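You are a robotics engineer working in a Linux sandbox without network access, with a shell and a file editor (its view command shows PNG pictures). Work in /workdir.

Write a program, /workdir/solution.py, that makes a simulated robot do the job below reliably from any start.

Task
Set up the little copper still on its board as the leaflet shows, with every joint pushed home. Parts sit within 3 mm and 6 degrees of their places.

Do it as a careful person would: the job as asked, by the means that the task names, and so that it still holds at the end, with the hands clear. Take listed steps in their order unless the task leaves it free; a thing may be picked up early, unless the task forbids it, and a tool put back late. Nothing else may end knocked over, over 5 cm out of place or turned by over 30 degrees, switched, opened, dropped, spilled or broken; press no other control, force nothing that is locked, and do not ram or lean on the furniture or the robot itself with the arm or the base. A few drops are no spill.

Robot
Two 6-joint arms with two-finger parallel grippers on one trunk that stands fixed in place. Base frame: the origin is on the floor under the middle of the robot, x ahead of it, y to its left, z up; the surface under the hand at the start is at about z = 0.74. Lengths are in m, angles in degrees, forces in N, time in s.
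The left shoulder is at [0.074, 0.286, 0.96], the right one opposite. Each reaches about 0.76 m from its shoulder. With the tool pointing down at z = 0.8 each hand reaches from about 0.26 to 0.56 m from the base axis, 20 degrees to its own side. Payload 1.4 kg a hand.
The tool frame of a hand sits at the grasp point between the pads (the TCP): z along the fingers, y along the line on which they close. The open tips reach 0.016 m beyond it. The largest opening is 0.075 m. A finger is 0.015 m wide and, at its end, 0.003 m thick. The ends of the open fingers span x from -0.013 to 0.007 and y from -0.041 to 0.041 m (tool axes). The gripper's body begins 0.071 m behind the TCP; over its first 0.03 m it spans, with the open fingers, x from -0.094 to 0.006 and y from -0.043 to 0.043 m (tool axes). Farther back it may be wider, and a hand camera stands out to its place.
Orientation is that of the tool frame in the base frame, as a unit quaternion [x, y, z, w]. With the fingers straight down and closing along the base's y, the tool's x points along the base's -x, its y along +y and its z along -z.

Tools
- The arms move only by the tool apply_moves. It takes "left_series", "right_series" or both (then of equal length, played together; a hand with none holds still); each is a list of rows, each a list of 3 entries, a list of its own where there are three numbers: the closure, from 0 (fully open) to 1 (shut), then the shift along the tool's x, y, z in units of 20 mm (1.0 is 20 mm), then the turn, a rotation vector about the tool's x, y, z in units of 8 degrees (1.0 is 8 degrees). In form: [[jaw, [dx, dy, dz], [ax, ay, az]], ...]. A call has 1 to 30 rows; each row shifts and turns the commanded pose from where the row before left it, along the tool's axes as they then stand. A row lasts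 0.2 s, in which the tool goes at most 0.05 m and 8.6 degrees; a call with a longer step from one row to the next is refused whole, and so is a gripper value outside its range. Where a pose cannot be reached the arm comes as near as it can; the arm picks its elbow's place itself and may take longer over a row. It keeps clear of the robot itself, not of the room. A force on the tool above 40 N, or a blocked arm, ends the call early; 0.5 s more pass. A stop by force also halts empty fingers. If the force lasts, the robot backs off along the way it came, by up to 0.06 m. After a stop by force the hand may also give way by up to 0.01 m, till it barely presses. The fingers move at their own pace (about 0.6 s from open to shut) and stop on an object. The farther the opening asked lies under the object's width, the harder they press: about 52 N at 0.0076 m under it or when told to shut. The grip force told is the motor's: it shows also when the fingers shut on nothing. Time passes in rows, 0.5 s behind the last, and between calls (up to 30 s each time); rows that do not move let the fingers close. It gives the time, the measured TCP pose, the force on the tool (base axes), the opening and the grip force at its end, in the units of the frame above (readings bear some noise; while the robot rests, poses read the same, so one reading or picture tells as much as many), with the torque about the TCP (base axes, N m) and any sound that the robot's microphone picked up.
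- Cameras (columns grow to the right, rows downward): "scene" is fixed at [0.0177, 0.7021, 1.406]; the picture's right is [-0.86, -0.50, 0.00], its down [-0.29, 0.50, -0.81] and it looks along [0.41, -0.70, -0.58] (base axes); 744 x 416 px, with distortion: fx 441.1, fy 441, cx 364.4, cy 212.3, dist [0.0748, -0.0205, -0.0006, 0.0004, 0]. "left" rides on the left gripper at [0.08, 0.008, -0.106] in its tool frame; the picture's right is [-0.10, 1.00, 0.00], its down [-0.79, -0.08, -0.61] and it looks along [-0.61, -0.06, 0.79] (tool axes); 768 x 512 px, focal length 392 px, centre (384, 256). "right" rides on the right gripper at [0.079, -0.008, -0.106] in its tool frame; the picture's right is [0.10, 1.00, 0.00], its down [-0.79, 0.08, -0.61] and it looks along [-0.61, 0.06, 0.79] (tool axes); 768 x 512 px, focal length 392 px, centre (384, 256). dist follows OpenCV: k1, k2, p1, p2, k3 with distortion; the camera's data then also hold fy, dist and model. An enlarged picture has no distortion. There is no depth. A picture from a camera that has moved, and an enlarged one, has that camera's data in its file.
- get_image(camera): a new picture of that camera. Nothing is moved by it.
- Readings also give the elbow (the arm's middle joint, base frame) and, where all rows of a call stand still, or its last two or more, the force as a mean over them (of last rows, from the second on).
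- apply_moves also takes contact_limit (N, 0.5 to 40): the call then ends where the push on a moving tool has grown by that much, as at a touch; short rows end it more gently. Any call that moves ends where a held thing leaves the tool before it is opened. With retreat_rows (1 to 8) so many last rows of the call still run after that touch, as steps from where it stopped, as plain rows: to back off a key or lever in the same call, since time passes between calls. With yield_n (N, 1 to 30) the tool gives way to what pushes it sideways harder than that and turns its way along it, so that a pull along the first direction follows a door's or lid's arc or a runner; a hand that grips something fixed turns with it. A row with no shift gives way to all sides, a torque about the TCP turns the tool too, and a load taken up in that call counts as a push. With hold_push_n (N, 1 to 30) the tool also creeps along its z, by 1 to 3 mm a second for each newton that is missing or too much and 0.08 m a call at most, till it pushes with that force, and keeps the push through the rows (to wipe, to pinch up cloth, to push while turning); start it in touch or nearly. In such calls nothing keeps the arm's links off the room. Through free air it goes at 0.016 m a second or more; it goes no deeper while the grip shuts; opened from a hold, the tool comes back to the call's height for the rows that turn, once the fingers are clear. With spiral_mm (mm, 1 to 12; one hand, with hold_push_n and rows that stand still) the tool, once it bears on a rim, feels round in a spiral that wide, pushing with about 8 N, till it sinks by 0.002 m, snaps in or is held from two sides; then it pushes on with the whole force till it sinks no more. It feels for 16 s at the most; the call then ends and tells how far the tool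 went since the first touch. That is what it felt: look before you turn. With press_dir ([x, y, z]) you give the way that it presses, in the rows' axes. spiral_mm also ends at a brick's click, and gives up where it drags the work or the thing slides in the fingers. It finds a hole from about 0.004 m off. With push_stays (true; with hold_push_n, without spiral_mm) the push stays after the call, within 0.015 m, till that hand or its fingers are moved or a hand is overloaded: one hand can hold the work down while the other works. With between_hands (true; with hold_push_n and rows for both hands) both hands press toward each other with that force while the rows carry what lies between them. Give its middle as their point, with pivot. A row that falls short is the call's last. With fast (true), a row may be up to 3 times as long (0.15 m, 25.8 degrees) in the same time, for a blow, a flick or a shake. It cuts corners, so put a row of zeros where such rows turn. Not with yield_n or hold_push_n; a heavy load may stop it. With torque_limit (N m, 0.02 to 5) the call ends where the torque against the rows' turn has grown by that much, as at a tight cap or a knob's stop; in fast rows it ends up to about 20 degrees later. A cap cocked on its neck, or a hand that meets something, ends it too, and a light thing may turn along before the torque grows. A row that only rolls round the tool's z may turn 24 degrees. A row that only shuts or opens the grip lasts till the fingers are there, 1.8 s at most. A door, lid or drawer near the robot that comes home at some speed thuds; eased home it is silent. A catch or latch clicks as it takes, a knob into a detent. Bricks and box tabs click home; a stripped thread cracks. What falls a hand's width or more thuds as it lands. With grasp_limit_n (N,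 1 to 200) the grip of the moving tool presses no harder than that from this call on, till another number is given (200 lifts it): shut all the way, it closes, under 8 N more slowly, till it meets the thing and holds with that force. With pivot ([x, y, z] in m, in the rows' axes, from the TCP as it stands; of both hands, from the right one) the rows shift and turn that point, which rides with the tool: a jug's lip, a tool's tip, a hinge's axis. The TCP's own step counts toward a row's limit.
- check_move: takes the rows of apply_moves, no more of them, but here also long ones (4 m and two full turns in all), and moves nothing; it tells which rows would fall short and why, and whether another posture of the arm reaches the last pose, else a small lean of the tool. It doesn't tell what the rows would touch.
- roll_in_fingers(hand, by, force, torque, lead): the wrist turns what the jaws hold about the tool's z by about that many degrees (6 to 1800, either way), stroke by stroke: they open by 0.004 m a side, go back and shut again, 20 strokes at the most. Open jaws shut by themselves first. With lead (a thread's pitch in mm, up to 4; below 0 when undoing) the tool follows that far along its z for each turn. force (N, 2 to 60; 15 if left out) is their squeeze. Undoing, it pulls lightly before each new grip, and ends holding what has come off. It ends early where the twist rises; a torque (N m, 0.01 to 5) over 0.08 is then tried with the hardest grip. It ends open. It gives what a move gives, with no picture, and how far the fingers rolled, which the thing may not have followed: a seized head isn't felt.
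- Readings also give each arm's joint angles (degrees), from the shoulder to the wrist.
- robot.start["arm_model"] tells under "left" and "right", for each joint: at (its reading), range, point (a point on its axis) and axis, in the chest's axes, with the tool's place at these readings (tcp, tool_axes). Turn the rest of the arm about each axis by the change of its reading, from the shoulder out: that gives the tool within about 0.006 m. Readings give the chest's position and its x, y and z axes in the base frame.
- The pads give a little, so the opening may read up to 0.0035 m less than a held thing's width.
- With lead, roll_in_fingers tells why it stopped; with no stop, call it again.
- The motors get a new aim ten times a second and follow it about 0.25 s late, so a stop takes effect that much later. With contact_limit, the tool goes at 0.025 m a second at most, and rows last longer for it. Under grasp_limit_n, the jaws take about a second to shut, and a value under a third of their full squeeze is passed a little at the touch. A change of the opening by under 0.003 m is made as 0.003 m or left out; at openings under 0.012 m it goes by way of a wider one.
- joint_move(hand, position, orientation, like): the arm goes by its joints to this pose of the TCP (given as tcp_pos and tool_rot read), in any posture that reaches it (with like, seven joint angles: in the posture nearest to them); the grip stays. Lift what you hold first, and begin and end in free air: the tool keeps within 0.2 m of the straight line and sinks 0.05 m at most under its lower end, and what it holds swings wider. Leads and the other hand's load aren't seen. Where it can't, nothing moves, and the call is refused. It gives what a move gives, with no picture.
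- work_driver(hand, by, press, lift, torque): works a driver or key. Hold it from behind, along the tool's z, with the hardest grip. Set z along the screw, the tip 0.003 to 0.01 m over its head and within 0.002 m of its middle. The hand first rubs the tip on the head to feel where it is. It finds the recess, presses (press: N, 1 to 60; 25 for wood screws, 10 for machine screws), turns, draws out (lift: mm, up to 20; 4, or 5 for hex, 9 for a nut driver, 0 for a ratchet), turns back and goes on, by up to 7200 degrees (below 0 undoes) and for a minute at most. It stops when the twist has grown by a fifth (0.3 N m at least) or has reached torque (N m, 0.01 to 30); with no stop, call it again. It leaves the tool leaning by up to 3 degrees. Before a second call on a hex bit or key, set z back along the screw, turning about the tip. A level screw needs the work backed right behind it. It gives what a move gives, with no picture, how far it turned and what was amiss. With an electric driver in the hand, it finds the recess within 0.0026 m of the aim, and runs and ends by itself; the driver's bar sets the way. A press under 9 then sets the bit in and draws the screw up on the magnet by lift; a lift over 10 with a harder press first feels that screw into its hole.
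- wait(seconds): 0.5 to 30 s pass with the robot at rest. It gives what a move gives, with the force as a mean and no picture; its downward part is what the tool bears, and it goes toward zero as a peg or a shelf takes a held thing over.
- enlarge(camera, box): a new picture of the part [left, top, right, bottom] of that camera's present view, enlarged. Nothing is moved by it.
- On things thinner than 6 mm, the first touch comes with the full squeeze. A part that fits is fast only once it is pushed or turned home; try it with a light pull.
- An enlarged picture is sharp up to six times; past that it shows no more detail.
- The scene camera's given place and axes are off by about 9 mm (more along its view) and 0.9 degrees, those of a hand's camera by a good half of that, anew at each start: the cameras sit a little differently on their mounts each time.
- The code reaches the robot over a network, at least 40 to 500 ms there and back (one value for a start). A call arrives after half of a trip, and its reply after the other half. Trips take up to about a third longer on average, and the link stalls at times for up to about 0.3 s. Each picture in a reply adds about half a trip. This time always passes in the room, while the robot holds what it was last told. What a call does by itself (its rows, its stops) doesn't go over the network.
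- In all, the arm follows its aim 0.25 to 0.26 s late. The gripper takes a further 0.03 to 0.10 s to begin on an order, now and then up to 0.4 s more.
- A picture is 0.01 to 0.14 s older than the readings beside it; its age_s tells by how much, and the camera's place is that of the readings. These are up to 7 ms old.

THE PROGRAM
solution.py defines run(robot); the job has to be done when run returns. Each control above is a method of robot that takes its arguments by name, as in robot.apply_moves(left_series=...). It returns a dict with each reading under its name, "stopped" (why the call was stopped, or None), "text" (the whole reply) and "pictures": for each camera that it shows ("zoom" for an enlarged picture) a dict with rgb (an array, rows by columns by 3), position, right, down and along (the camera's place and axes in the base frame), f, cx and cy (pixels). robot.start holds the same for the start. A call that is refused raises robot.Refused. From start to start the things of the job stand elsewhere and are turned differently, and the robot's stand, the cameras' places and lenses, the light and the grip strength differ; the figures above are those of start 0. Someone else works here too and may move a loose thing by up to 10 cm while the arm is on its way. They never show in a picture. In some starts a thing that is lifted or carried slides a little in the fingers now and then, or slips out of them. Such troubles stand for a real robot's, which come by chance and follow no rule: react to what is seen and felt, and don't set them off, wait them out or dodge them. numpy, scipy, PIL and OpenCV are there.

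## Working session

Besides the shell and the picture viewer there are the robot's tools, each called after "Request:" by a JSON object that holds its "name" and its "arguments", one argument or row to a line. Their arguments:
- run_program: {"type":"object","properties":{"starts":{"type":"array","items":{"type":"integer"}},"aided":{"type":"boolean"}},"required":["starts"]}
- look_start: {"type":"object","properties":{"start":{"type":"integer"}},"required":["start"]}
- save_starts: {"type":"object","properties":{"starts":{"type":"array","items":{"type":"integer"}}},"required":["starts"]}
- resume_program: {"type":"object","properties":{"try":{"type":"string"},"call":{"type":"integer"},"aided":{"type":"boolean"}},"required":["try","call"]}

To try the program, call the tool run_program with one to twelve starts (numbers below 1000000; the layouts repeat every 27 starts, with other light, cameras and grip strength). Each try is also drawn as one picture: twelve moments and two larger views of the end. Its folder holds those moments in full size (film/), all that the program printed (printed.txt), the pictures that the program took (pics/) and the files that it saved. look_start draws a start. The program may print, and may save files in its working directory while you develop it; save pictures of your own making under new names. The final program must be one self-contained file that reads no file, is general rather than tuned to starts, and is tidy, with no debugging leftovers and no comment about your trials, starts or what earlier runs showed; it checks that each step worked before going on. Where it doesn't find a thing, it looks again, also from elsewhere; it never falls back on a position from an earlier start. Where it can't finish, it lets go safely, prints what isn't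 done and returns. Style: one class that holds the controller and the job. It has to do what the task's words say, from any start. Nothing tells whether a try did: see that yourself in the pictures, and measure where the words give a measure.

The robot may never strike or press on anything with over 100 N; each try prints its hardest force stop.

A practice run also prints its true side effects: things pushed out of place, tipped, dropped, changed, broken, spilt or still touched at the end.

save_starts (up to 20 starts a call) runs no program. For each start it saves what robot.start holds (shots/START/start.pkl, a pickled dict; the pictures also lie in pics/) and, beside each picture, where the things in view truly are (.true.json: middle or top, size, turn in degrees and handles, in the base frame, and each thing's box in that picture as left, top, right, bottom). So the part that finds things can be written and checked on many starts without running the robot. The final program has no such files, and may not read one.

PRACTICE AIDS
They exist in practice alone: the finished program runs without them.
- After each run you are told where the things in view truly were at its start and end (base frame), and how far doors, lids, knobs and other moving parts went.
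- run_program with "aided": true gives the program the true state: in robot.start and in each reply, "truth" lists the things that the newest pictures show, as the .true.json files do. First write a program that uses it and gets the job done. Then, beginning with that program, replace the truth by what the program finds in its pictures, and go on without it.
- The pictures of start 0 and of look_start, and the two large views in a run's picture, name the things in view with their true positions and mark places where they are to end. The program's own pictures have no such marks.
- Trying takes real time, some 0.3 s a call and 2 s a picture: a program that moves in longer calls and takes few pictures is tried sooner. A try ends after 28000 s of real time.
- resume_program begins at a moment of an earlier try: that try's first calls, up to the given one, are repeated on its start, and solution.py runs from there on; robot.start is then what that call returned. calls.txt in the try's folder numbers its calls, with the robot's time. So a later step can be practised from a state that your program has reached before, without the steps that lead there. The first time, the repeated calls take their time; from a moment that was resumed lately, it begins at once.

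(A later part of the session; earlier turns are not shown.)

```bash
cd /workdir; cat src/83_plan.py src/86_job.py
```

```text
    # ------------------------------------------------------------ choosing grasps

    def place(self, name, frame, grasps, over=LIFT, opening=open_width, rough=False):
        """A pose of a part, with a cost for each hand, twin and grasp; nearness to things is added when it matters."""
        frames = frame @ twins(name, 12 if rough else 36)
        tools = frames[:, None] @ np.array([grasp.frame for grasp in grasps])
        costs = np.full((2,) + tools.shape[:2], np.inf, np.float32)
        tip = np.array([open_width(grasp.width) / 2 for grasp in grasps]) * abs(tools[..., 2, 1]) - 0.016 * tools[..., 2, 2]
        likely = (tools[..., 2, 2] < 0.6) & (tools[..., 2, 3] - tip > TABLE_Z)
        likely[likely] = gap_to_table(placed_balls(tools[likely], HAND_BALLS[[0, 3, 12, 15, -2, -1]])) > 0
        tools = tools[likely]
        for cost, arm in zip(costs, self.arms.values()):
            if len(tools):
                posture = backward(arm.hand, tools) if rough else order_for(arm, tools)[1:]
                tried = [2 * np.exp(-np.square((tools - tool) * (2, 2, 2, 20)).sum((1, 2))) for tool in arm.failures]
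                roll = abs(posture[0][:, 5] - arm.q[5]) * bool(arm.holds)
                cost[likely] = strain(*posture) + 2 * tools[:, 2, 1] ** 2 + 0.1 * roll + sum(tried)
        return Rec(name=name, frames=frames, costs=costs, least=costs.min(1), checked=np.isinf(costs), over=over,
                   opening=opening, fee=FEES["upright" if is_level(frame) else "lying"])

    def nearness(self, arm, tools, opening, obstacles):
        """A cost for the nearness to things and limits on a way of the tool."""
        _, q, room = order_for(arm, tools)
        if room.min() < 0 or (gap := self.gaps(arm, q, tools, opening, obstacles).min()) < -0.5 * MM:
            return np.inf
        return np.interp(gap / MM, (-0.5, 1.1, 1.2, 4, 9), (8, 3, 0.6, 0.25, 0)) + 0.25 * strain(q, room).max()

    def way_in(self, arm, tool, opening, obstacles):
        """Where the open fingers best come from to a grasp, from above or from behind: its cost and direction."""
        above = unit(UP - tool[2, 1] * tool[:3, 1] - 0.15 * tool[:3, 2])
        best = (np.inf, -tool[:3, 2])
        for fee, direction in ((0.0, above), (0.3, unit(above - tool[:3, 2])), (0.4, -tool[:3, 2])):
            if fee < best[0]:
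                tools = shifted(tool, np.outer((0, 0.008, 0.02, APPROACH), direction))
                best = min(best, (fee + self.nearness(arm, tools, opening, obstacles), direction), key=lambda way: way[0])
        return best

    def check_grasp(self, place, hand, grasps, number):
        """Adds the cost of nearness for a grasp's best twin at a place. Gives whether that was still to do."""
        index = (hand, place.costs[hand, :, number].argmin(), number)
        if place.checked[index]:
            return False
        arm, grasp, frame = list(self.arms.values())[hand], grasps[number], place.frames[index[1]]
        tool, obstacles = frame @ grasp.frame, self.obstacles([place.name])
        cost = self.nearness(arm, shifted(tool, np.outer((0, 0.5, 1), place.over * UP)), grasp.width, obstacles)
        if np.isfinite(cost):
            cost += self.way_in(arm, tool, place.opening(grasp.width), obstacles + [(place.name, frame)])[0]
        place.costs[hand, ~place.checked[hand, :, number], number] += 0.1 * min(cost, 2)
        place.costs[index] += cost
        place.checked[index], place.least[hand, number] = True, place.costs[hand, :, number].min()
        return True

    def seat_of(self, name):
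        """The pose that a part has to end in."""
        if name == "neck":
            ends = [apply(self.things[n].pose, np.array([[0, 0, z * MM]]))[0] for n, z in (("dome", 49), ("worm", 70))]
            along = ends[1] - ends[0]
            return pose(rot(2, np.arctan2(along[1], along[0])), np.r_[np.mean(ends, 0)[:2], ends[0][2] - 21 * MM])
        return self.things[PARTS[name].base].pose @ PARTS[name].seat

    def lift_for(self, name):
        """How far a part has to rise to be free: more if it lies on its base."""
        return LIFT if self.things[name].parent is None else PARTS[name].over

    def free_spots(self, name):
        """Places on the table, handy for the arms, where a part may be put down for a new grasp."""
        spots = np.array([(x, y, TABLE_Z) for x in np.arange(0.3, 0.6, 0.02) for y in np.arange(-0.5, 0.51, 0.02)])
        balls = np.c_[spots + 0.015 * UP, np.full(len(spots), shape_of(name).radius + 0.005)]
        gap = gap_to_things(balls[:, None], self.obstacles([name]))
        chosen = []
        for wish in [(x, y) for x in (0.34, 0.48) for y in (-0.35, -0.15, 0.0, 0.15, 0.35)]:
            cost = np.where(gap > 0.005, norm(spots[:, :2] - wish) - 3 * gap, np.inf)
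            if cost.min() < 0.1 and all(norm(spots[cost.argmin()] - spot) > 0.05 for spot in chosen):
                chosen.append(spots[cost.argmin()])
        return chosen

    def stops_for(self, name, grasps):
        """The places in which a part may be laid on the table to be taken anew."""
        return [self.place(name, standing(*spot[:2], yaw) @ rest, grasps, rough=True)
                for spot in self.free_spots(name) for rest in resting_poses(name)
                for yaw in np.arange(0, 1 if is_level(rest) and name not in SYMMETRY else 360, 45) * DEG]

    def route(self, start, seat, stops, grasps, own, limit):
        """The cheapest route and its cost; what it rests on is checked, unless that cost is over the limit."""
        for _ in range(4000):
            cost, legs = cheapest_route(start, seat, stops, own)
            if cost > limit or not any([self.check_grasp(place, hand, grasps, number)
                                        for hand, number, *places in legs for place in places]):
                return cost, legs
        return np.inf, []

    def meeting_cost(self, name, frame, arms, tools, grasps):
        """A cost for the nearness of two hands that are on one part in the air, to each other and to all else."""
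        obstacles, widths = self.obstacles([name]), [open_width(grasp.width) for grasp in grasps]
        balls = [arm_balls(arm.hand, backward(arm.hand, tool)[0], tool, width, 3) for arm, tool, width in zip(arms, tools, widths)]
        apart = gap_between(*balls)
        balls = np.vstack(balls + [points_of(name, frame)])
        if apart < 0.012 or min(gap_to_things(balls, obstacles), gap_to_table(balls)) < 0.025:
            return np.inf
        return np.interp(apart, (0.012, 0.035), (1.5, 0)) + sum(
            self.way_in(arms[k], tools[k], widths[k], obstacles + [(name, frame)] + hand_pieces(tools[1 - k], widths[1 - k]))[0]
            for k in (0, 1))

    def pairs_apart(self, name, grasps, ends, own):
        """Random pairs of grasps, cheap at the two ends, that leave room for two hands; and the second's twins."""
        odds = [np.exp(-0.7 * np.float64(own + place.least[hand])) for place, hand in ends]
        if not all(map(np.sum, odds)):
            return [], []
        numbers = np.array([self.random.choice(len(grasps), 6000, p=chance / chance.sum()) for chance in odds]).T
        holds, turns = np.array([grasp.frame for grasp in grasps])[numbers], self.random.choice(twins(name, 12), len(numbers))
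        balls = np.vstack([HAND_BALLS, hand_balls(0.03)[len(HAND_BALLS)::24]])
        apart = gap_between(*(np.float32(placed_balls(tools, balls)) for tools in (holds[:, 0], turns @ holds[:, 1]))) > 0.018
        return numbers[apart], turns[apart]

    def hand_over(self, hand, start, seat, grasps, own, best):
        """The cheapest of the best plan so far and of many random ways to pass the part to the other hand in the air."""
        name, count, uniform = start.name, 30000, self.random.uniform
        arms, ends = list(self.arms.values())[::1 - 2 * hand], [(start, hand), (seat, 1 - hand)]
        numbers, turns = self.pairs_apart(name, grasps, ends, own)
        if not len(numbers):
            return best
        chosen = self.random.integers(len(numbers), size=count)
        numbers, turns = numbers[chosen], turns[chosen]
        holds = np.array([grasp.frame for grasp in grasps])[numbers]
        axes = tool_axes(SIDE[arms[0].hand] * uniform(-1.9, 0.3, count), uniform(0, 1.8, count), uniform(-2, 2, count))
        frames = pose(axes, uniform((0.28, -0.2, 0.82), (0.52, 0.2, 1.0), (count, 3))) @ inverse(holds[:, 0])
        tools = np.stack([frames @ holds[:, 0], frames @ turns @ holds[:, 1]], 1)
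        in_air = FEES["hand-over"] + 5 * (tools[:, 0, 2, 3] - 0.82) + sum(
            0.5 * strain(*backward(arm.hand, tools[:, k])) for k, arm in enumerate(arms))

        def total(k):
            return in_air[k] + sum(own[n] + place.least[side, n] for (place, side), n in zip(ends, numbers[k].T))

        for k in np.argsort(total(np.arange(count)))[:1500]:
            if total(k) < best.cost:
                in_air[k] += self.meeting_cost(name, frames[k], arms, tools[k], [grasps[n] for n in numbers[k]])
            while total(k) < best.cost:
                if not any([self.check_grasp(place, side, grasps, n) for (place, side), n in zip(ends, numbers[k])]):
                    onward = Rec(arm=arms[1], grasp=grasps[numbers[k, 1]], twin=turns[k])
                    best = Rec(cost=total(k), hand=hand, number=numbers[k, 0], goal=frames[k], to="hand", onward=onward)
        return best

    def first_place(self, name):
        """A part's grasps, their own costs and its present place; if it is held, only the grasp it has will do there."""
        thing, grasps, arm = self.things[name], grasps_of(name), self.holder()
        if arm:
            grasps = grasps + [altered(arm.grasp, frame=inverse(thing.mean))]
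        start = self.place(name, thing.pose, grasps, self.lift_for(name))
        if arm:
            start.checked[:], start.least[:], start.least[list(SIDE).index(arm.hand), -1] = True, np.inf, 0.0
        return grasps, np.array([grasp.cost for grasp in grasps], np.float32), start

    def plan(self, name, aside=False):
        """Chooses hand and grasp for a part, and where it goes: to its seat, or to the table or the other hand first.

        A part that is to be set aside goes to the table. Gives None if there is no way.
        """
        (grasps, own, start), best = self.first_place(name), Rec(cost=np.inf, hand=None)

        def better(end, stops, limit):
            cost, legs = self.route(start, end, stops, grasps, own, limit)
            if cost >= limit:
                return best
            hand, number, _, put = legs[0]
            return Rec(cost=cost + aside * end.fee, hand=hand, number=number, to="table" if aside or put is not end else "seat",
                       goal=put.frames[put.costs[hand, :, number].argmin()])

        if aside:
            for stop in self.stops_for(name, grasps):
                best = better(stop, [], best.cost - stop.fee)
        else:
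            seat = self.place(name, self.seat_of(name), grasps, PARTS[name].over, release_width)
            best = better(seat, [], GOOD_ENOUGH)
            if best.hand is None:
                for hand in (0, 1):
                    best = self.hand_over(hand, start, seat, grasps, own, best)
                best = better(seat, self.stops_for(name, grasps), best.cost)
        if best.hand is None:
            return None
        best.arm, best.grasp = list(self.arms.values())[best.hand], grasps[best.number]
        best.twin = inverse(self.things[name].pose) @ start.frames[start.costs[best.hand, :, best.number].argmin()]
        dbg_plan(self, name, best)  #DBG
        return best

    def grasp_cost(self, name):
        """The cost of the cheapest grasp of a part where it lies."""
        grasps, own, start = self.first_place(name)
        while True:
            costs = own + start.least
            hand, number = np.unravel_index(costs.argmin(), costs.shape)
            if not self.check_grasp(start, hand, grasps, number):
                return costs.min()

    def barred_parts(self):
        """The parts that can be grasped now, but hardly once the parts before them are in their places."""
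        things, later = self.things, {}
        self.things = dict(things)
        for name in PARTS:
            if name in self.known() and name != "neck":
                later[name] = self.grasp_cost(name)
            self.things[name] = body(self.seat_of(name))
        self.things = things
        log("later", {n: round(float(c), 1) for n, c in later.items()})  #DBG
        return [name for name, cost in later.items() if cost > GOOD_ENOUGH and cost > self.grasp_cost(name) + GOOD_ENOUGH]

    # ------------------------------------------------------------ the job

    def next_part(self):
        return next((name for name in PARTS if name not in self.seated), None)

    def trace(self, name):
        """Looks once for a thing that is not needed now, since it may lie in the way; if it does not show, it is forgotten."""
        self.attempt(self.refind, name)
        if name in self.lost:
            self.lost.remove(name)
            del self.things[name]

    def advance(self, name):
        """Takes the next step with a part: finds it, or takes it to its place or to a stop on the way there."""
        if "board" not in self.known():
            return self.refind("board")
        if not self.holder():
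            if name not in self.known():
                return self.refind(name)
            if self.lost:
                return self.trace(min(self.lost))
            plan = self.plan(name, aside=name in self.barred)
            if plan is None:
                self.lose(name)
                raise Trouble(f"no grasp takes the {name} to its place")
            self.pick(name, plan)
        arm = self.holder()
        plan = self.plan(name) if arm.holds == name and name not in self.barred else None
        if plan is None:
            self.barred = [other for other in self.barred if other != name]
            return self.set_aside(arm)
        self.attempt(self.park, self.other(arm))
        if plan.to == "seat":
            return self.seat(arm, name, plan.goal)
        return self.pass_on(arm, plan) if plan.to == "hand" else self.put_down(arm, plan.goal)

    def attempt(self, step, *arguments):
        """Runs a step. Gives what went wrong, or None."""
        try:
            step(*arguments)
        except (Trouble, self.robot.Refused) as trouble:
            log("TROUBLE", step.__name__, trouble)  #DBG
            return str(trouble)
        return None

    def recover(self, again):
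        """Gets the hands clear after a trouble; if it is the same trouble again, the empty ones go out of the way."""
        for arm in sorted(self.arms.values(), key=lambda arm: bool(arm.holds)):
            self.attempt(self.draw_back, arm)
            if again and not arm.holds:
                self.attempt(self.park, arm)

    def assemble(self):
        """Keeps at the first part that is not home till all are; the barred ones are brought near beforehand."""
        steps, troubles = [], [None]
        while name := next(iter(self.barred), self.next_part()):
            if name not in steps:
                dbg_save(self, name)  #DBG
                for arm in self.arms.values():
                    arm.failures.clear()
            steps.append(name)
            if steps.count(name) > TRIES or troubles.count(NOT_SEEN.format(name)) > 1:
                raise Trouble(troubles[-1] or f"the {name} could not be taken in a way that fits its place")
            if trouble := self.attempt(self.advance, name):
                self.recover(trouble == troubles[-1])
                troubles.append(trouble)

    def inspect(self):
        """Looks at the whole still from both sides, and makes sure that the parts which show are still home."""
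        points = np.vstack([apply(self.things[name].pose, shape_of(name).coarse) for name in PARTS])
        for arm in self.arms.values():
            self.open_to(arm, 0.0, grasp_limit_n=10)
            tool = self.vantage(arm, points.mean(0), (10, 35), (0.3, 0.45), lambda view: sum(
                self.shown_share(view, name, self.things[name].pose) for name in PARTS), 10)
            if tool is not None:
                self.attempt(self.travel, arm, tool)
        views, _ = self.look(list(self.arms.values()), points)
        for name in PARTS:
            find = self.on_seat(name, views)
            if find.length > 600 and (find.support < 0.2 or (find.support > 0.5 and not is_home(self.off_seat(find) / 1.2))):
                self.seated.remove(name)

    def build(self):
        if dbg_resume(self): return self.assemble(), self.inspect()  #DBG
        self.find_things(self.survey())
        for name in [*PARTS, *FIXTURES]:
            if name not in self.known():
                self.trace(name)
        self.barred = self.barred_parts()
        self.assemble()
        self.inspect()

    def work(self):
        trouble = self.attempt(self.build)
        if self.holder():
            self.set_aside(self.holder())
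        if arm := self.holder():
            self.attempt(self.lower, arm, standing(0, 0))
            self.attempt(self.open_and_leave, arm)
        for arm in self.arms.values():
            self.attempt(self.park, arm)
        missing = [name for name in PARTS if name not in self.seated]
        if missing:
            print(f"Not done: {', '.join(missing)} not in place" + (f" ({trouble})." if trouble else "."))
        else:
            print("The still is set up." + (f" The last look failed: {trouble}." if trouble else ""))


def run(robot):
    return dbg_run(StillBuilder(robot))  #DBG
    StillBuilder(robot).work()
```

```bash
cd /workdir; cat src/84_handle.py
```

```text
    # ------------------------------------------------------------ taking and putting

    def draw_back(self, arm):
        """Draws a hand out from among the things: straight up with a part, else the freest way."""
        tool, arm.command, arm.bears = arm.tool.pose, arm.reading, False
        direction = UP if arm.holds else self.way_in(arm, tool, arm.width, self.around(arm))[1]
        lengths = np.arange(0, PARTS[arm.holds].over + 0.011 if arm.holds else APPROACH + 0.011, 0.005)
        tools = shifted(tool, np.outer(lengths, direction))
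        gaps = self.gaps(arm, order_for(arm, tools)[1], tools, arm.width, self.around(arm), self.load_of(arm))
        if (best := np.minimum(gaps, 0.022).argmax()) > 0:
            self.slide(arm, tools[best], 0.008)

    def rise(self, arm):
        """Lifts a hand straight up, as far as it is free to go, out of the spaces in which things may lie unseen."""
        heights, load = np.arange(0, 0.2, 0.01), self.load_of(arm)
        tools = shifted(arm.tool.pose, np.outer(heights, UP))
        _, q, room = order_for(arm, tools)
        gaps, risks = (self.gaps(arm, q, tools, arm.width, things, load) for things in (self.obstacles(), self.hazards()))
        gaps = np.minimum(gaps, self.gaps_to_other(arm, q, tools))
        free = np.cumprod((heights == 0) | ((room > 2 * DEG) & (gaps > min(gaps[0], 0.01) - MM))) > 0
        if (best := np.where(free, np.minimum(risks + 0.01 * heights, 0.01), -1).argmax()) > 0:
            self.slide(arm, tools[best])

    def sight_part(self, arm, name):
        """Looks at a part that is about to be taken, and makes sure that it is still there."""
        thing = self.things[name]
        if thing.parent is None:
            thing.prior = table_doubt(thing.mean, 3 * MM, 3 * DEG)
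        length, share = backing(self.look([arm])[1], name)
        if name in self.lost or (length > 100 and share < 0.4):
            self.lose(name)
            raise Trouble(f"the {name} is not where it was")
        return thing.pose

    def take(self, name, plan):
        """Brings the open fingers round a part, by sight, and shuts them."""
        arm, thing, grasp = plan.arm, self.things[name], plan.grasp
        thing.pose, thing.mean = thing.pose @ plan.twin, thing.mean @ plan.twin
        tool = thing.pose @ grasp.frame
        direction = self.way_in(arm, tool, open_width(grasp.width), self.around(arm))[1]
        self.open_to(arm, open_width(grasp.width))
        with self.trying(arm, name, tool):
            self.travel(arm, shifted(tool, APPROACH * direction))
            near = shifted(self.sight_part(arm, name) @ grasp.frame, 0.018 * direction)
            self.slide(arm, near, contact_limit=12)
            self.settle(arm, near, 1.0 * MM)
            tool = self.sight_part(arm, name) @ grasp.frame
            for _ in range(2):
                self.slide(arm, tool, 0.005, contact_limit=8)
                if norm(difference(tool, arm.tool.pose)[:3]) < 3 * MM:
                    break
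            else:
                raise Trouble(f"the fingers met something on their way to the {name}")
            self.settle(arm, tool, 0.8 * MM)
            self.grip(arm, name, grasp)

    def pick(self, name, plan):
        """Takes a part and lifts it. If it then hangs by the very tips, it is put back to be taken anew."""
        arm, thing, lift = plan.arm, self.things[name], self.lift_for(name)
        self.park(self.other(arm))
        self.worker = arm
        self.take(name, plan)
        self.slide(arm, shifted(arm.tool.pose, lift * UP), 0.008)
        self.look([arm])
        meant, middle = (apply(frame, plan.grasp.middle[None])[0] for frame in (inverse(plan.grasp.frame), self.things[name].mean))
        log("on the pads", meant * 1000, "->", middle * 1000)  #DBG
        insecure = norm(middle - meant) > 3 * MM and (middle[2] > 13.5 * MM or middle[0] > 3.5 * MM)
        if insecure and thing.parent is None and name != "neck" and self.retaken.count(name) < 2:
            self.retaken.append(name)
            self.put_down(arm, thing.pose)
            raise Trouble(f"the {name} has slid in the fingers")

    def pass_on(self, arm, plan):
        """Holds a part out in the air for the other hand to take it, and lets go of it."""
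        name, held, taker = arm.holds, self.things[arm.holds], self.other(arm)
        self.travel(arm, self.tool_at(arm, plan.goal))
        self.look([arm])
        arm.holds, self.things[name] = None, body(held.pose, spread(6 * MM, 3 * DEG), body(np.eye(4)))
        try:
            self.take(name, plan.onward)
        finally:
            if not taker.holds:
                arm.holds, self.things[name] = name, held
                self.lost.discard(name)
        self.worker = taker
        self.open_and_leave(arm)
        self.look([taker])

    @contextmanager
    def trying(self, arm, name, tool):
        """Notes the tool's pose as one to avoid if the step fails while the part is still at hand."""
        try:
            yield
        except Trouble:
            if name not in self.lost:
                arm.failures.append(tool)
            raise

    def grip(self, arm, name, grasp):
        """Shuts the fingers on a part, which from then on rides with the tool."""
        self.open_to(arm, 0.0, grasp_limit_n=grasp.force)
        self.call("wait", seconds=0.5)
        log("gripped", name, "width %.1f of %.1f" % (arm.width * 1000, grasp.width * 1000), difference(arm.tool.pose, self.things[name].pose @ grasp.frame) * 1000)  #DBG
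        if not max(grasp.width - 4.5 * MM, 0.3 * grasp.width) < arm.width < grasp.width + 4 * MM:
            self.open_to(arm, open_width(grasp.width))
            raise Trouble(f"the fingers did not close on the {name} as they should")
        held = self.things[name] = body(self.things[name].pose, GRIP_DOUBT, arm.tool)
        held.mean[1, 3] -= apply(held.mean, grasp.middle[None])[0, 1]
        arm.holds, arm.grasp, arm.held_width, arm.spell = name, grasp, arm.width, arm.spell + 1

    def tool_at(self, arm, goal, height=0.0):
        """The tool's pose that has the held part at a height over the goal."""
        return shifted(goal, height * UP) @ inverse(self.things[arm.holds].mean)

    def height_over(self, arm, goal):
        return self.things[arm.holds].pose[2, 3] - goal[2, 3]

    def lower(self, arm, goal):
        """Lowers the held part straight down to the goal's height, or till it bears on something."""
        for _ in range(3):
            drop = self.height_over(arm, goal) + 2 * MM
            if drop < 3.5 * MM or not self.slide(arm, shifted(arm.tool.pose, -drop * UP), 0.003, contact_limit=8):
                break

    def press(self, arm):
        """Pushes the held part down, in steps that take back what the soft arm yields sideways, and eases off again."""
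        rest = arm.reading
        for _ in range(3):
            deeper = nudged(arm.command, difference(rest, arm.reading) * (1, 1, 0, 1, 1, 1) - np.r_[1.5 * MM * UP, 0, 0, 0])
            self.play(arm, np.array([arm.command, deeper, deeper]))
        log("pressed", arm.force, difference(arm.reading, rest) * np.repeat((1000, 1 / DEG), 3))  #DBG
        for _ in range(2):
            self.play(arm, np.array([arm.command, arm.reading, arm.reading]))

    def open_and_leave(self, arm):
        arm.holds, arm.bears, arm.spell = None, False, arm.spell + 1
        self.open_to(arm, release_width(arm.grasp.width))
        direction = self.way_in(arm, arm.tool.pose, arm.width, self.around(arm))[1]
        self.slide(arm, shifted(arm.tool.pose, APPROACH * direction), 0.008)

    def let_go(self, arm, thing):
        """Draws the hand away from the part that it holds, which is now thing."""
        self.things[arm.holds] = thing
        self.open_and_leave(arm)

    def put_down(self, arm, goal):
        """Sets the held part on the table."""
        name = arm.holds
        with self.trying(arm, name, self.tool_at(arm, goal)):
            self.travel(arm, self.tool_at(arm, goal, LIFT))
            self.look([arm])
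            self.travel(arm, self.tool_at(arm, goal, LIFT))
        self.lower(arm, goal)
        self.let_go(arm, on_table(grounded(name, goal), 4 * MM, 4 * DEG))
        self.look([arm])

    def set_aside(self, arm):
        """Puts a held part on the table: so that it rests there if that can be done, else as it is."""
        name, frame = arm.holds, self.things[arm.holds].pose
        spots = sorted(self.free_spots(name), key=lambda spot: bearing(arm.hand, spot)[1])
        goals = [grounded(name, shifted(frame, spot - middle_of(name, frame))) for spot in spots]
        self.attempt(self.park, self.other(arm))
        for goal in ([plan.goal] if (plan := self.plan(name, aside=True)) else []) + goals:
            if arm.holds:
                self.attempt(self.put_down, arm, goal)

    # ------------------------------------------------------------ seating

    def aligned(self, name, goal):
        """Of the poses that seat a part, the one nearest to goal."""
        seat = self.seat_of(name)
        if name in SYMMETRY:
            return min(seat @ twins(name, 1), key=lambda frame: norm(difference(frame, goal)[3:]))
        return pose(swing(goal[:3, 2], seat[:3, 2]) @ goal[:3, :3], seat[:3, 3])

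    def watch(self, arm, name, goal):
        """Brings the other hand's camera to where it sees the held part and its seat.

        Gives the arms to look with and the points to look at.
        """
        watcher, spec, thing = self.other(arm), PARTS[name], self.things[name]
        points = shape_of(name).coarse
        feet = [apply(goal, points[(points[:, 2] < z + spec.entry + 0.004) & (x * points[:, 0] >= 0)]) for x, z in
                ([(1, 0.0), (-1, 0.021)] if name == "neck" else [(0, 0.0)])]
        if name == "worm":
            feet = [foot + 0.06 * UP for foot in feet]
        zone = np.vstack(feet)
        holder = unit((zone.mean(0) - (arm.tool.pose @ arm.mount)[:3, 3]))

        def worth(view):
            across = norm(np.cross(holder, unit(zone.mean(0) - lens_of(view)[:3, 3])))
            shares = [self.shown_share(view, base, self.things[base].pose, zone) for base in bases_of(name)]
            return 1.5 * across + 3 * self.shown_share(view, name, thing.pose) + 3 * min(shares)

        self.open_to(watcher, 0.0, grasp_limit_n=10)
        tool = self.vantage(watcher, zone.mean(0) + 0.015 * UP, (15, 42), (0.24, 0.42), worth)
        if tool is not None:
            self.travel(watcher, tool)
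        return Rec(arms=[arm] if tool is None else [watcher, arm], zone=zone, grip=thing.mean)

    def look_at_work(self, name, watch):
        """Looks closely at a part and its seat, and makes sure that what it goes on is still there. Gives the views."""
        views, support = self.look(watch.arms, np.vstack([watch.zone, apply(self.things[name].pose, shape_of(name).coarse)]))
        for base in bases_of(name):
            length, share = backing(support, base)
            if base in PARTS and length > 300 and share < 0.4:
                self.confirm(base, views)
            if base not in self.seated + ["board"] or "board" in self.lost:
                raise Trouble(f"the {base} is not where it was")
        return views

    def confirm(self, name, views):
        """Measures anew how a part sits on its base. If it does not show there, it counts as lost."""
        find = self.on_seat(name, views)
        self.lose(name)
        if find.support > 0.3:
            self.note(find)

    def line_up(self, arm, name, goal, height, watch):
        """Holds the part straight over its seat at a height, by sight. Gives the seat as last seen."""
        for _ in range(4):
            self.settle(arm, self.tool_at(arm, goal, height))
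            self.look_at_work(name, watch)
            goal = self.aligned(name, goal)
            miss = difference(shifted(goal, height * UP), self.things[name].pose)
            log("line up", name, "h %.0f" % (height * 1000), "miss", miss[:3] * 1000, miss[3:] / DEG)  #DBG
            slid = difference(inverse(self.things[name].mean), inverse(watch.grip))
            if norm(slid[:3]) > 5 * MM or norm(slid[3:]) > 8 * DEG:
                tools = np.array([self.tool_at(arm, goal, share * height) for share in (0, 0.5, 1)])
                if self.nearness(arm, tools, arm.width, self.around(arm)) > GOOD_ENOUGH:
                    raise Trouble(f"the {name} has slid in the fingers")
            if norm(miss[:2]) < 1.5 * MM and abs(miss[2]) < 3 * MM and norm(miss[3:]) < 2 * DEG:
                break
        self.settle(arm, self.tool_at(arm, goal, height), 0.4 * MM)
        return goal

    def push_home(self, arm, name, goal, watch):
        """Lowers and presses the part into its seat. Gives how far it is then seen to be off."""
        self.lower(arm, goal)
        log("touch", dbg_height(self, name, goal), arm.force)  #DBG
        arm.bears = True
        self.press(arm)
        self.things[name].prior = GRIP_DOUBT / 4
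        self.look_at_work(name, watch)
        log("seen", dbg_height(self, name, goal))  #DBG
        arm.bears = False
        return difference(self.things[name].pose, self.aligned(name, goal))

    def seat(self, arm, name, goal):
        """Puts the held part in its place and pushes it home."""
        spec = PARTS[name]
        with self.trying(arm, name, self.tool_at(arm, goal)):
            self.travel(arm, self.tool_at(arm, goal, spec.over))
            watch = self.watch(arm, name, goal)
            goal = self.line_up(arm, name, goal, spec.over, watch)
            for allowed in (3 * MM, 3 * MM, spec.entry):
                low = self.tool_at(arm, goal, spec.entry + 4 * MM)
                self.slide(arm, low, 0.005, **({"contact_limit": 10} if low[2, 3] < arm.tool.pose[2, 3] else {}))
                goal = self.line_up(arm, name, goal, spec.entry + 4 * MM, watch)
                off = self.push_home(arm, name, goal, watch)
                if off[2] < allowed and norm(off[:2]) < 4 * MM and norm(off[3:]) < 6 * DEG:
                    break
            else:
                raise Trouble(f"the {name} does not go into its place")
            self.let_go(arm, body(self.aligned(name, goal), SEAT_DOUBT, self.things[spec.base]))
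            self.confirm(name, self.look_at_work(name, watch))
            log("released", dbg_height(self, name, goal), dbg_truth(self, name))  #DBG
            if name not in self.seated:
                raise Trouble(f"the {name} does not sit as it should")

    def on_seat(self, name, views):
        """The best find of a part on its seat or a little over it."""
        near = self.things[name].pose if name in self.things and self.things[name].pose[2, 2] > 0.9 else np.eye(4)
        seat, heights = self.aligned(name, near), np.arange(0, PARTS[name].entry + 4 * MM, 3.5 * MM)
        finds = [try_place(views, name, shifted(seat, height * UP), self.known([name]), SEAT_DOUBT) for height in heights]
        find = max(finds, key=lambda find: find.support - 5 * abs(find.pose[2, 3] - seat[2, 3]))
        log("on seat", name, "len %.0f" % find.length, " ".join("%.2f@%.1f" % (f.support, (f.pose[2, 3] - seat[2, 3]) * 1000) for f in finds), difference(find.pose, seat) * np.repeat((1000, 1 / DEG), 3))  #DBG
        return find
```

```bash
cd /workdir; cat src/82_survey.py src/70_find.py
```

```text
    # ------------------------------------------------------------ finding the things

    def calibrate_mount(self, arm):
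        """Measures how the camera sits on the hand, from where the fingers show in its picture."""
        view = make_view(self.call("get_image", camera=arm.hand)["pictures"][arm.hand], None)
        view.hidden[int(0.77 * view.size[1]):] = 1
        fingers = {name: body(frame) for name, frame in hand_pieces(np.eye(4), arm.width)[:2]}
        doubt = spread(3.5 * MM, 0.4 * DEG) + np.outer(*[np.r_[6 * MM * arm.mount[:3, 2], 0, 0, 0]] * 2)
        fits = [(0.5, arm.mount)]
        for shift in np.mgrid[-6:7:4, -6:7:4, -18:19:6].reshape(3, -1).T * MM:
            view.carrier = body(arm.mount, doubt)
            view.carrier.pose = arm.mount @ pose(position=shift)
            fits.append((backing(fit([view], fingers, (8, 6, 5, 4, 3, 2, 2, 1.5)))[1], view.carrier.pose))
        log("mount", arm.hand, max(f[0] for f in fits), difference(max(fits, key=lambda pair: pair[0])[1], arm.mount) * 1000)  #DBG
        arm.mount = max(fits, key=lambda pair: pair[0])[1]

    def survey_view(self, arm, x, y, z, heading, tilt):
        """Takes a view from a pose, given for the left hand. The view keeps its own carrier and readings."""
        side = SIDE[arm.hand]
        q, _ = backward(arm.hand, pose(tool_axes(side * heading * DEG, tilt * DEG), (x, side * y, z)))
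        self.follow(arm, q)
        view = self.snap(arm)
        view.carrier = body(arm.tool.pose, arm.tool.prior)
        view.arm, view.q, view.reading = arm, arm.q, arm.reading
        return view

    def adjust(self, views, reaches):
        """Fits survey views and the things found so far, and learns the arms' errors from them."""
        for arm in self.arms.values():
            arm.sightings = [s for s in arm.sightings if s.spell >= 0]
        support = fit(views, self.things, reaches)
        for k, view in enumerate(views):
            length, share = backing({key: v for key, v in support.items() if key[0] == k})
            view.good = length > 200 and share > 0.45
            if view.good:
                view.arm.sightings.append(sighting(view.q, -1, view.reading, view.carrier))
        for arm in self.arms.values():
            learn_faults(arm)
            self.predict(arm)
        for view in views:
            expected = nudged(view.reading, pose_error(view.arm, view.q))
            view.carrier.mean, view.carrier.prior = expected, 2 * pose_doubt(view.arm, view.q)
            if not view.good:
                view.carrier.pose = expected.copy()
        return support

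    def survey(self):
        """Looks over the whole table with both hands' cameras."""
        views = []
        for arm in self.arms.values():
            self.park(self.other(arm))
            self.calibrate_mount(arm)
            self.open_to(arm, 0.0, grasp_limit_n=10)
            views += [self.survey_view(arm, *place) for place in SURVEY]
        return views

    def find_board(self, views):
        """Finds the board while the cameras' poses are still in doubt, and corrects them by it."""
        low, best = np.array([0.12, -0.6]), Rec(support=0.0)
        for _, frame in likely_places(table_share(views, low, (160, 300), []), low, "board", np.eye(4), 4):
            trial = Rec(views=[altered(view, carrier=body(view.carrier.pose, view.carrier.prior)) for view in views],
                        board=on_table(frame, 0.02, 8 * DEG))
            showing = [view for view in trial.views if self.shown_share(view, "board", frame) > 0.4]
            for view in showing:
                aim(view, {"board": trial.board}, 50, 4)
            if showing:
                trial.support = backing(fit(showing, {"board": trial.board}, (12, 10, 8, 6, 4, 3, 2, 1.5)))[1]
                best = max(best, trial, key=lambda t: t.support)
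        if best.support < 0.4:
            raise Trouble("the board is not to be seen")
        self.things["board"] = best.board
        for view, fitted in zip(views, best.views):
            view.carrier.pose = fitted.carrier.pose
        self.adjust(views, (3, 2, 1.5))

    def accept(self, finds, least):
        """Takes over, the best first, the finds that show well enough and lie where nothing else does."""
        log("finds", " ".join("%s %.2f(%.0f)" % (f.name[:5], f.support, lean_of(f.pose) / DEG) for f in sorted(finds, key=lambda find: -find.support)[:16]))  #DBG
        for find in sorted(finds, key=lambda find: -find.support):
            others = [(name, thing.pose) for name, thing in self.known().items()]
            if find.support > least and find.name not in self.known() and not overlaps(find.name, find.pose, others) \
                    and not any(encloses(*other, middle_of(find.name, find.pose)) for other in others):
                self.put_on_record(find.name, on_table(find.pose, 5 * MM, 4 * DEG))

    def put_on_record(self, name, thing):
        """Notes a thing's new place; the parts that sit on it have gone along."""
        old, self.things[name] = self.things.get(name), thing
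        self.lost.discard(name)
        for other, child in list(self.things.items()):
            if old is not None and child.parent is old:
                self.put_on_record(other, body(thing.pose @ child.mean, child.prior, thing))

    def in_holder(self, views):
        """The best find of the neck in its holder, which may have been seen the wrong way round."""
        places = self.things["pipe holder"].pose @ pose(rot(2, (0, np.pi))) @ NECK_IN_HOLDER
        return best_of(try_place(views, "neck", place, {}) for place in places)

    def find_things(self, views):
        """Finds all the things in the survey's views; each round corrects the cameras' poses for the next."""
        self.find_board(views)
        for least in (0.33, 0.36, 0.36):
            wanted = [(name, np.eye(4)) for name in [*PARTS, *FIXTURES] if name not in [*self.things, "neck"]]
            self.accept(search(views, wanted, self.things), least)
            if "pipe holder" in self.things and "neck" not in self.things:
                neck = self.in_holder(views).pose
                self.put_on_record("neck", on_table(neck, 5 * MM, 4 * DEG))
                self.put_on_record("pipe holder", on_table(neck @ inverse(NECK_IN_HOLDER), 5 * MM, 4 * DEG))
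            for view in views:
                if not view.good:
                    aim(view, self.things, 12, 2)
            support = self.adjust(views, (6, 4, 3, 2, 1.5))
            log("shares", " ".join("%s %.0f/%.2f" % (n[:5], *backing(support, n)) for n in self.things))  #DBG
            self.things = {name: thing for name, thing in self.things.items() if all(np.greater(backing(support, name), (300, 0.35)))}
        self.remember(self.things, support)
        self.find_bulk(views)
        self.searching = False
        dbg_survey(self, views)  #DBG

    def find_bulk(self, views):
        """Finds the edge of the arms' platform, and the leaflet and the bottles from where they hide the table."""
        frames, shifts = pose(rot(2, np.arange(-4, 4.1, 0.5) * DEG), (0, 0, TABLE_Z)), np.outer(np.arange(-20, 21, 2) * MM, X)
        platform = hunt(views, "platform", frames, np.tile(shifts, (len(frames), 1, 1)), 1)[0]
        log("platform", platform[:2, 3] * 1000, yaw_of(platform) / DEG)  #DBG
        low, others = np.array([0.5, -0.8]), [(name, thing.pose) for name, thing in self.things.items()]
        self.bulk, share = [("platform", platform)], table_share(views, low, (125, 400), others)
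        for name, sought, levels in (("leaflet", "leaflet", 1), ("bottles", "bottle", 3)):
            for score, frame in likely_places(share[:levels], low, sought, np.eye(4), 5):
                if score > 0.2 and frame[0, 3] > 0.62 and not overlaps(sought, frame, self.obstacles(), 0.02):
                    self.bulk.append((name, frame))
                    log("bulk", name, "%.2f" % score, frame[:2, 3], round(yaw_of(frame) / DEG))  #DBG
                    break

    # ------------------------------------------------------------ finding a thing again

    def shown_spots(self, view, spots):
        """Which of the spots on the table a view shows."""
        hidden = view.hidden.copy()
        for name, frame, *_ in view.screens + [(name, thing.pose) for name, thing in self.known(["board"]).items()]:
            cover(view, hidden, apply(frame, shape_of(name).coarse))
        pixels, depth = project(view, spots)
        return in_picture(altered(view, hidden=hidden), pixels, depth) * np.minimum(0.35 / abs(depth), 1)

    def new_views(self, point, ranges, worth, views, focus=None):
        """Looks at a point from a side that the views so far lack. Gives a wide view, and a close one of the focus."""
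        arm = min(self.arms.values(), key=lambda arm: bearing(arm.hand, point)[1] - 0.08 * (arm is self.worker) + bool(arm.holds))
        eyes = np.reshape([lens_of(view)[:3, 3] for view in views], (-1, 3))
        self.park(self.other(arm))
        self.open_to(arm, 0.0, grasp_limit_n=10)
        tool = self.vantage(arm, point, (25, 75), ranges,
                            lambda view: 4 * worth(view) + 12 * norm(eyes - lens_of(view)[:3, 3]).min(initial=0.15))
        if tool is None:
            return []
        self.travel(arm, tool)
        return [altered(view, carrier=body(arm.tool.pose), slack=arm.tool.cov + spread(0.3 * MM, 0.08 * DEG))
                for view in self.look([arm], focus)[0]]

    def refind(self, name):
        """Finds a thing that is lost or missing; meanwhile the hands keep high, since it may lie anywhere."""
        self.searching = True
        try:
            for arm in self.arms.values():
                self.rise(arm)
            finds = [find for find in self.look_round(name) if find.support > 0.4]
        finally:
            self.searching = False
        if not finds:
            raise Trouble(NOT_SEEN.format(name))
        self.note(best_of(finds))
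        log("REFOUND", name, self.things[name].pose[:3, 3] * 1000, "lean %.0f" % (lean_of(self.things[name].pose) / DEG), dbg_truth(self, name))  #DBG

    def look_round(self, name):
        """Looks for a thing round its last place first, then farther and farther off. Gives the finds examined."""
        spots = np.array([(x, y, TABLE_Z + 0.01) for x in np.arange(0.17, 0.8, 0.03) for y in np.arange(-0.66, 0.67, 0.03)])
        hope, views, examined = np.full(len(spots), 0.015), [], []
        if name in self.things:
            hope += np.exp(-np.square(norm((spots - self.things[name].pose[:3, 3])[:, :2]) / 0.11))
        for count in range(1, 17):
            point = spots[(np.exp(-np.square(norm(spots[:, None] - spots) / 0.08)) @ hope).argmax()]
            new = self.new_views(point, (0.26, 0.5), lambda view: self.shown_spots(view, spots) @ hope / hope.sum(), views)
            hope *= 1 - 0.55 * (self.shown_spots(new[0], spots) if new else norm(spots - point) < 0.1)
            views += new
            if len(views) > 2 and (count < 6 or count % 2 == 0):
                tried = [(find.name, find.pose) for find in examined]
                finds = [find for find in self.seek(name, views, count < 6) if not overlaps(name, find.pose, tried, 2 * MM)]
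                examined += [self.examine(best_of(finds))] if finds else []
                if examined and examined[-1].support > 0.52:
                    break
        return examined

    def likely(self, finds, known):
        """The finds that show fairly well and lie on their seats or where nothing else does."""
        others = [(name, thing.pose) for name, thing in known.items() if name != "pipe holder"]
        log("finds", " ".join("%.2f(%.0f)" % (f.support, lean_of(f.pose) / DEG) for f in sorted(finds, key=lambda find: -find.support)[:12]))  #DBG
        return [find for find in finds if find.support > 0.3
                and (norm(self.off_seat(find)[:3]) < 5 * MM or not overlaps(find.name, find.pose, others))]

    def seek(self, name, views, thorough):
        """Tries a thing in its old place, on its seat and all over the table; if thorough, also on other things near by."""
        known = self.known(self.seated if name == "board" else ())
        finds = search(views, [(name, rest) for rest in resting_poses(name)], known)
        if name in PARTS and finds:
            finds += hunt_fallen(views, name, middle_of(name, best_of(finds).pose), 0.016, known)
        if name in self.things:
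            finds.append(try_place(views, name, self.things[name].pose, known, LOOSE_DOUBT if name in PARTS else None))
        if name == "neck" and "pipe holder" in known:
            finds.append(self.in_holder(views))
        if self.has_base(name):
            finds.append(self.on_seat(name, views))
        if thorough and name in PARTS and name in self.things and max(find.support for find in finds) < 0.6:
            finds += hunt_fallen(views, name, middle_of(name, self.things[name].pose), 0.072, known)
        return self.likely(finds, known)

    def examine(self, find):
        """Looks closely at a find from three sides. Gives what fits best there."""
        name, views, middle = find.name, [], middle_of(find.name, find.pose)
        points = middle + (shape_of(name).radius + 0.01) * BALL
        for _ in range(3):
            views += self.new_views(middle, (0.22, 0.42), lambda view: self.shown_share(view, name, find.pose), views, points)
        known = self.known(self.seated if name == "board" else ())
        wide = [view for view in views if view.f < 1.2 * self.arms["left"].focal]
        finds = [try_place(wide, name, find.pose, known, find.doubt)]
        if name in PARTS:
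            finds += hunt_fallen(wide, name, middle, 0.02, known)
        finds = [try_place(views, name, other.pose, known, other.doubt, 6) for other in finds]
        dbg_examined(self, views, best_of(finds))  #DBG
        return best_of(self.likely(finds, known) or [altered(find, support=0.0)])

    def has_base(self, name):
        return name in PARTS and set(bases_of(name)) <= {"board", *self.seated}

    def off_seat(self, find):
        """The step from a part's seat to where it was found; a long one if the seat is not there yet."""
        return difference(find.pose, self.aligned(find.name, find.pose)) if self.has_base(find.name) else np.ones(6)

    def note(self, find):
        """Records where a thing was found: home on its base, askew on it, or lying loose."""
        name, frame, off = find.name, find.pose, self.off_seat(find)
        if norm(off[:2]) < 0.02 and -5 * MM < off[2] < PARTS[name].over:
            doubt = spread(0.5 * MM, 0.3 * DEG) if is_home(off) else SEAT_DOUBT
            self.put_on_record(name, body(frame, doubt, self.things[PARTS[name].base]))
            self.seated += [name] * (is_home(off) and name not in self.seated)
        else:
            self.put_on_record(name, on_table(levelled(name, frame), 3 * MM, 3 * DEG))


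# ---------------------------------------------------------------- searching the table

# Poses from which the left hand surveys the table, mirrored for the right: x, y, z, heading, tilt.
SURVEY = [(0.29, 0.51, 0.95, -20, 5), (0.29, 0.32, 0.95, -40, -5), (0.45, 0.25, 0.95, -70, 0), (0.33, 0.10, 0.98, -25, 10),
          (0.31, 0.09, 0.98, 50, -5), (0.47, 0.10, 0.95, -20, 20), (0.53, 0.23, 0.95, 10, 25), (0.45, 0.46, 0.95, -10, 10),
          (0.46, 0.40, 0.95, 80, 5), (0.39, 0.47, 0.95, 90, -5), (0.27, 0.30, 0.97, 75, 0)]
CELL = 4 * MM
LEVELS = np.arange(3, 84, 9) * MM


def table_share(views, low, cells, known):
    """For a grid of levels over the table: in what share of the views the bare table shows through each cell."""
    total = np.zeros((len(LEVELS), cells[1], cells[0], 2), np.float32)
    x, y = np.meshgrid(low[0] + CELL * np.arange(cells[0]), low[1] + CELL * np.arange(cells[1]))
    for view in views:
        hidden = view.hidden.copy()
        for name, frame, *_ in view.screens + known:
            if in_sight(view, name, frame):
                cover(view, hidden, apply(frame, shape_of(name).coarse))
        layers = np.dstack([view.table * (1 - hidden), 1 - hidden]).astype(np.float32)
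        for k, level in enumerate(LEVELS):
            pixels, depth = project(view, np.stack([x, y, 0 * x + TABLE_Z + level], -1))
            weight = np.where(depth > 0.05, 0.16 / np.maximum(depth, 0.3) ** 2, 0)[..., None]
            total[k] += weight * cv2.remap(layers, np.clip(pixels, -9, 9000).astype(np.float32), None, cv2.INTER_LINEAR)
    return (total[..., 0] + 0.1) / (total[..., 1] + 0.2)


def likely_places(share, low, name, rest, count):
    """The poses, resting like rest, at which a thing would cover no table and have table round it; the best first."""
    shape = shape_of(name)
    span = 2 * np.pi / (SYMMETRY.get(name, np.inf) if is_level(rest) else 1)
    yaws = np.linspace(0, span, max(1, int(span / (10 * DEG))), endpoint=False)
    if name == "leaflet":
        yaws = np.arange(-110, -69, 2) * DEG
    half = int((norm(apply(rest, shape.coarse)[:, :2]).max() + 0.014) / CELL)
    levels = LEVELS[LEVELS < apply(rest, shape.coarse)[:, 2].max()][:len(share)]
    z, y, x = np.meshgrid(levels, *[CELL * np.arange(-half, half + 1)] * 2, indexing="ij")
    gap = distance(shape, apply(inverse(rest), np.stack([x, y, z], -1).reshape(-1, 3))).reshape(x.shape)
    inside, shell = gap < 1.5 * MM, (gap > 4 * MM) & (gap < 13 * MM)
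    kernel = np.float32(shell / shell.sum() - 1.3 * inside / inside.sum())
    scores = []
    for yaw in yaws:
        turning = cv2.getRotationMatrix2D((half, half), -yaw / DEG, 1)
        scores.append(sum(cv2.filter2D(layer, -1, cv2.warpAffine(k, turning, k.shape), borderType=cv2.BORDER_REPLICATE)
                          for layer, k in zip(share, kernel)))
    scores, found = np.array(scores), []
    for _ in range(count):
        k, row, column = np.unravel_index(scores.argmax(), scores.shape)
        place = standing(low[0] + CELL * column, low[1] + CELL * row, yaws[k]) @ rest
        found.append((scores[k, row, column], place))
        alike = abs(wrap((yaws - yaws[k]) * 2 * np.pi / (span or 1))) < 1.0
        scores[alike, max(row - 4, 0):row + 5, max(column - 4, 0):column + 5] = -9
    return found


def is_level(frame):
    return abs(frame[2, 2]) > 0.9998


def table_doubt(frame, shift, yaw):
    """The doubt about a thing on the table; how a toppled one leans is not known well."""
    return spread(shift, 0.15 * DEG, 0.25 * MM, yaw) if is_level(frame) else spread(shift, yaw / 2, shift / 3, yaw)


def on_table(frame, shift=1.0 * MM, yaw=1.0 * DEG):
    return body(frame, table_doubt(frame, shift, yaw))


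def middle_of(name, frame):
    return apply(frame, shape_of(name).middle[None])[..., 0, :]


def grounded(name, frame):
    """The pose moved up or down till the thing touches the table."""
    return shifted(frame, (TABLE_Z - apply(frame, shape_of(name).skin)[:, 2].min()) * UP)


def levelled(name, frame):
    """The pose made exact if it is nearly that of a thing standing on the table, or upside down on it."""
    level = grounded(name, pose(swing(frame[:3, 2], np.sign(frame[2, 2]) * UP) @ frame[:3, :3], frame[:3, 3]))
    return level if abs(frame[2, 2]) > np.cos(3 * DEG) and abs(level[2, 3] - frame[2, 3]) < 2 * MM else frame


def is_home(off):
    """Whether a part that is off its seat by this step counts as home."""
    return bool(norm(off[:2]) < 2.5 * MM and abs(off[2]) < 2.5 * MM and norm(off[3:]) < 4.5 * DEG)


def points_of(name, frame):
    """A thing's surface as balls without radius."""
    return np.pad(apply(frame, shape_of(name).coarse), ((0, 0), (0, 1)))


def overlaps(name, frame, things, depth=6 * MM):
    """Whether a thing at a pose would lie in one of the things, which are (name, pose) pairs."""
    own = points_of(name, frame)
    return any(min(gap_to_things(own, [other]), gap_to_things(points_of(*other), [(name, frame)])) < -depth
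               or norm(own.mean(0) - points_of(*other).mean(0)) < 2 * depth for other in things)


def encloses(name, frame, point):
    """Whether a point lies well within a thing's bounds."""
    shape = shape_of(name)
    return bool(np.all(abs(apply(inverse(frame), point[None])[0] - shape.middle) < np.multiply((0.35, 0.35, 0.5), shape.high - shape.low)))


def best_views(views, name, frame, count):
    """The views that show most of a thing."""
    points, sizes = apply(frame, shape_of(name).coarse[::3]), []
    for view in views:
        pixels, depth = project(view, points)
        sizes.append(in_picture(view, pixels, depth).mean() ** 2 / max(depth.mean(), 0.2))
    return [views[k] for k in np.argsort(sizes)[::-1][:count] if sizes[k]]


def try_place(views, name, frame, known, doubt=None, count=4):
    """Fits a thing near a pose; the cameras give by no more than their slack. Gives a find: its pose and how well it shows."""
    views = [altered(view, carrier=body(view.carrier.pose, view.slack)) for view in best_views(views, name, frame, count)]
    thing = on_table(frame, 0.01, 15 * DEG) if doubt is None else body(frame, doubt)
    length, share = backing(fit(views, {name: thing}, (7, 6, 5, 4, 3, 2, 1.5), known) if views else {})
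    return Rec(name=name, pose=thing.pose, doubt=doubt, length=length, support=share * min(1.0, length / 120))


def best_of(finds):
    """The find that shows best; one that shows little of the thing counts for less, an upright one for more."""
    return max(finds, key=lambda find: (find.support + 0.03 * (find.pose[2, 2] > 0.99)) * find.length ** 0.15)


def hunt(views, name, frames, shifts, count, costs=0.0):
    """Of the poses that the frames take when each is moved by its row of shifts: the few unlike ones that fit best."""
    scores = np.array([sum((shift_scores(view, name, frame, row, 2) for view in views), 0 * row[:, 0])
                       for frame, row in zip(frames, shifts)]) / max(len(views), 1) - costs
    shape, found = shape_of(name), []
    marks = apply(frames, shape.middle + np.outer((-1, 1), shape.radius * unit(UP + (name in SYMMETRY))))
    marks = marks[:, None] + shifts[:, :, None]
    for _ in range(count):
        best = np.unravel_index(scores.argmax(), scores.shape)
        found.append(shifted(frames[best[0]], shifts[best]))
        scores[norm(marks - marks[best]).max(-1) < min(0.25 * shape.radius, 8 * MM)] = -9
    return found


def hunt_fallen(views, name, middle, reach, known):
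    """Finds of a part that lies, turned any way, on the table or on the known things within reach of a point."""
    steps, half = int(reach / CELL), int((reach + shape_of(name).radius) / CELL) + 2
    cells = np.moveaxis(np.mgrid[-half:half + 1, -half:half + 1, 0:55], 0, -1) * CELL + (*middle[:2], TABLE_Z)
    balls = np.pad(cells, [(0, 0)] * 3 + [(0, 1)])[..., None, :]
    solid = gap_to_things(balls, [(other, thing.pose) for other, thing in known.items()]) < CELL / 2
    relief = np.float32(np.where(solid, cells[..., 2], TABLE_Z).max(-1))
    grid = np.mgrid[-steps:steps + 1, -steps:steps + 1].reshape(2, -1).T
    reliefs = [relief] + [cv2.erode(relief, np.ones((3, 3)))] * bool(np.ptp(relief))
    shifts = []
    for points in apply(attitudes(name), shape_of(name).coarse):
        x, y = np.moveaxis(grid[:, None] + np.int32(np.round(points[:, :2] / CELL)) + half, -1, 0)
        shifts.append(np.vstack([np.c_[middle[:2] + CELL * grid, (ground[x, y] - points[:, 2]).max(1)] for ground in reliefs]))
    frames = hunt(best_views(views, name, pose(position=middle), 3), name, attitudes(name), np.array(shifts), 6 + steps)
    return [try_place(views, name, frame, known, LOOSE_DOUBT) for frame in frames]


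def search(views, wanted, known, middle=(0.5, 0.0), reach=(0.38, 0.76), count=4):
    """Looks in the views for things, given as (name, resting pose). Gives the finds."""
    low, cells = np.subtract(middle, reach), np.int32(2 * np.array(reach) / CELL)
    others = [(name, thing.pose) for name, thing in known.items()]
    share, finds = table_share(views, low, cells, others), []
    for name, rest in wanted:
        for score, frame in likely_places(share, low, name, rest, count):
            if score > 0.0 and not overlaps(name, frame, others, 10 * MM):
                finds.append(try_place(views, name, frame, known))
    return finds
```

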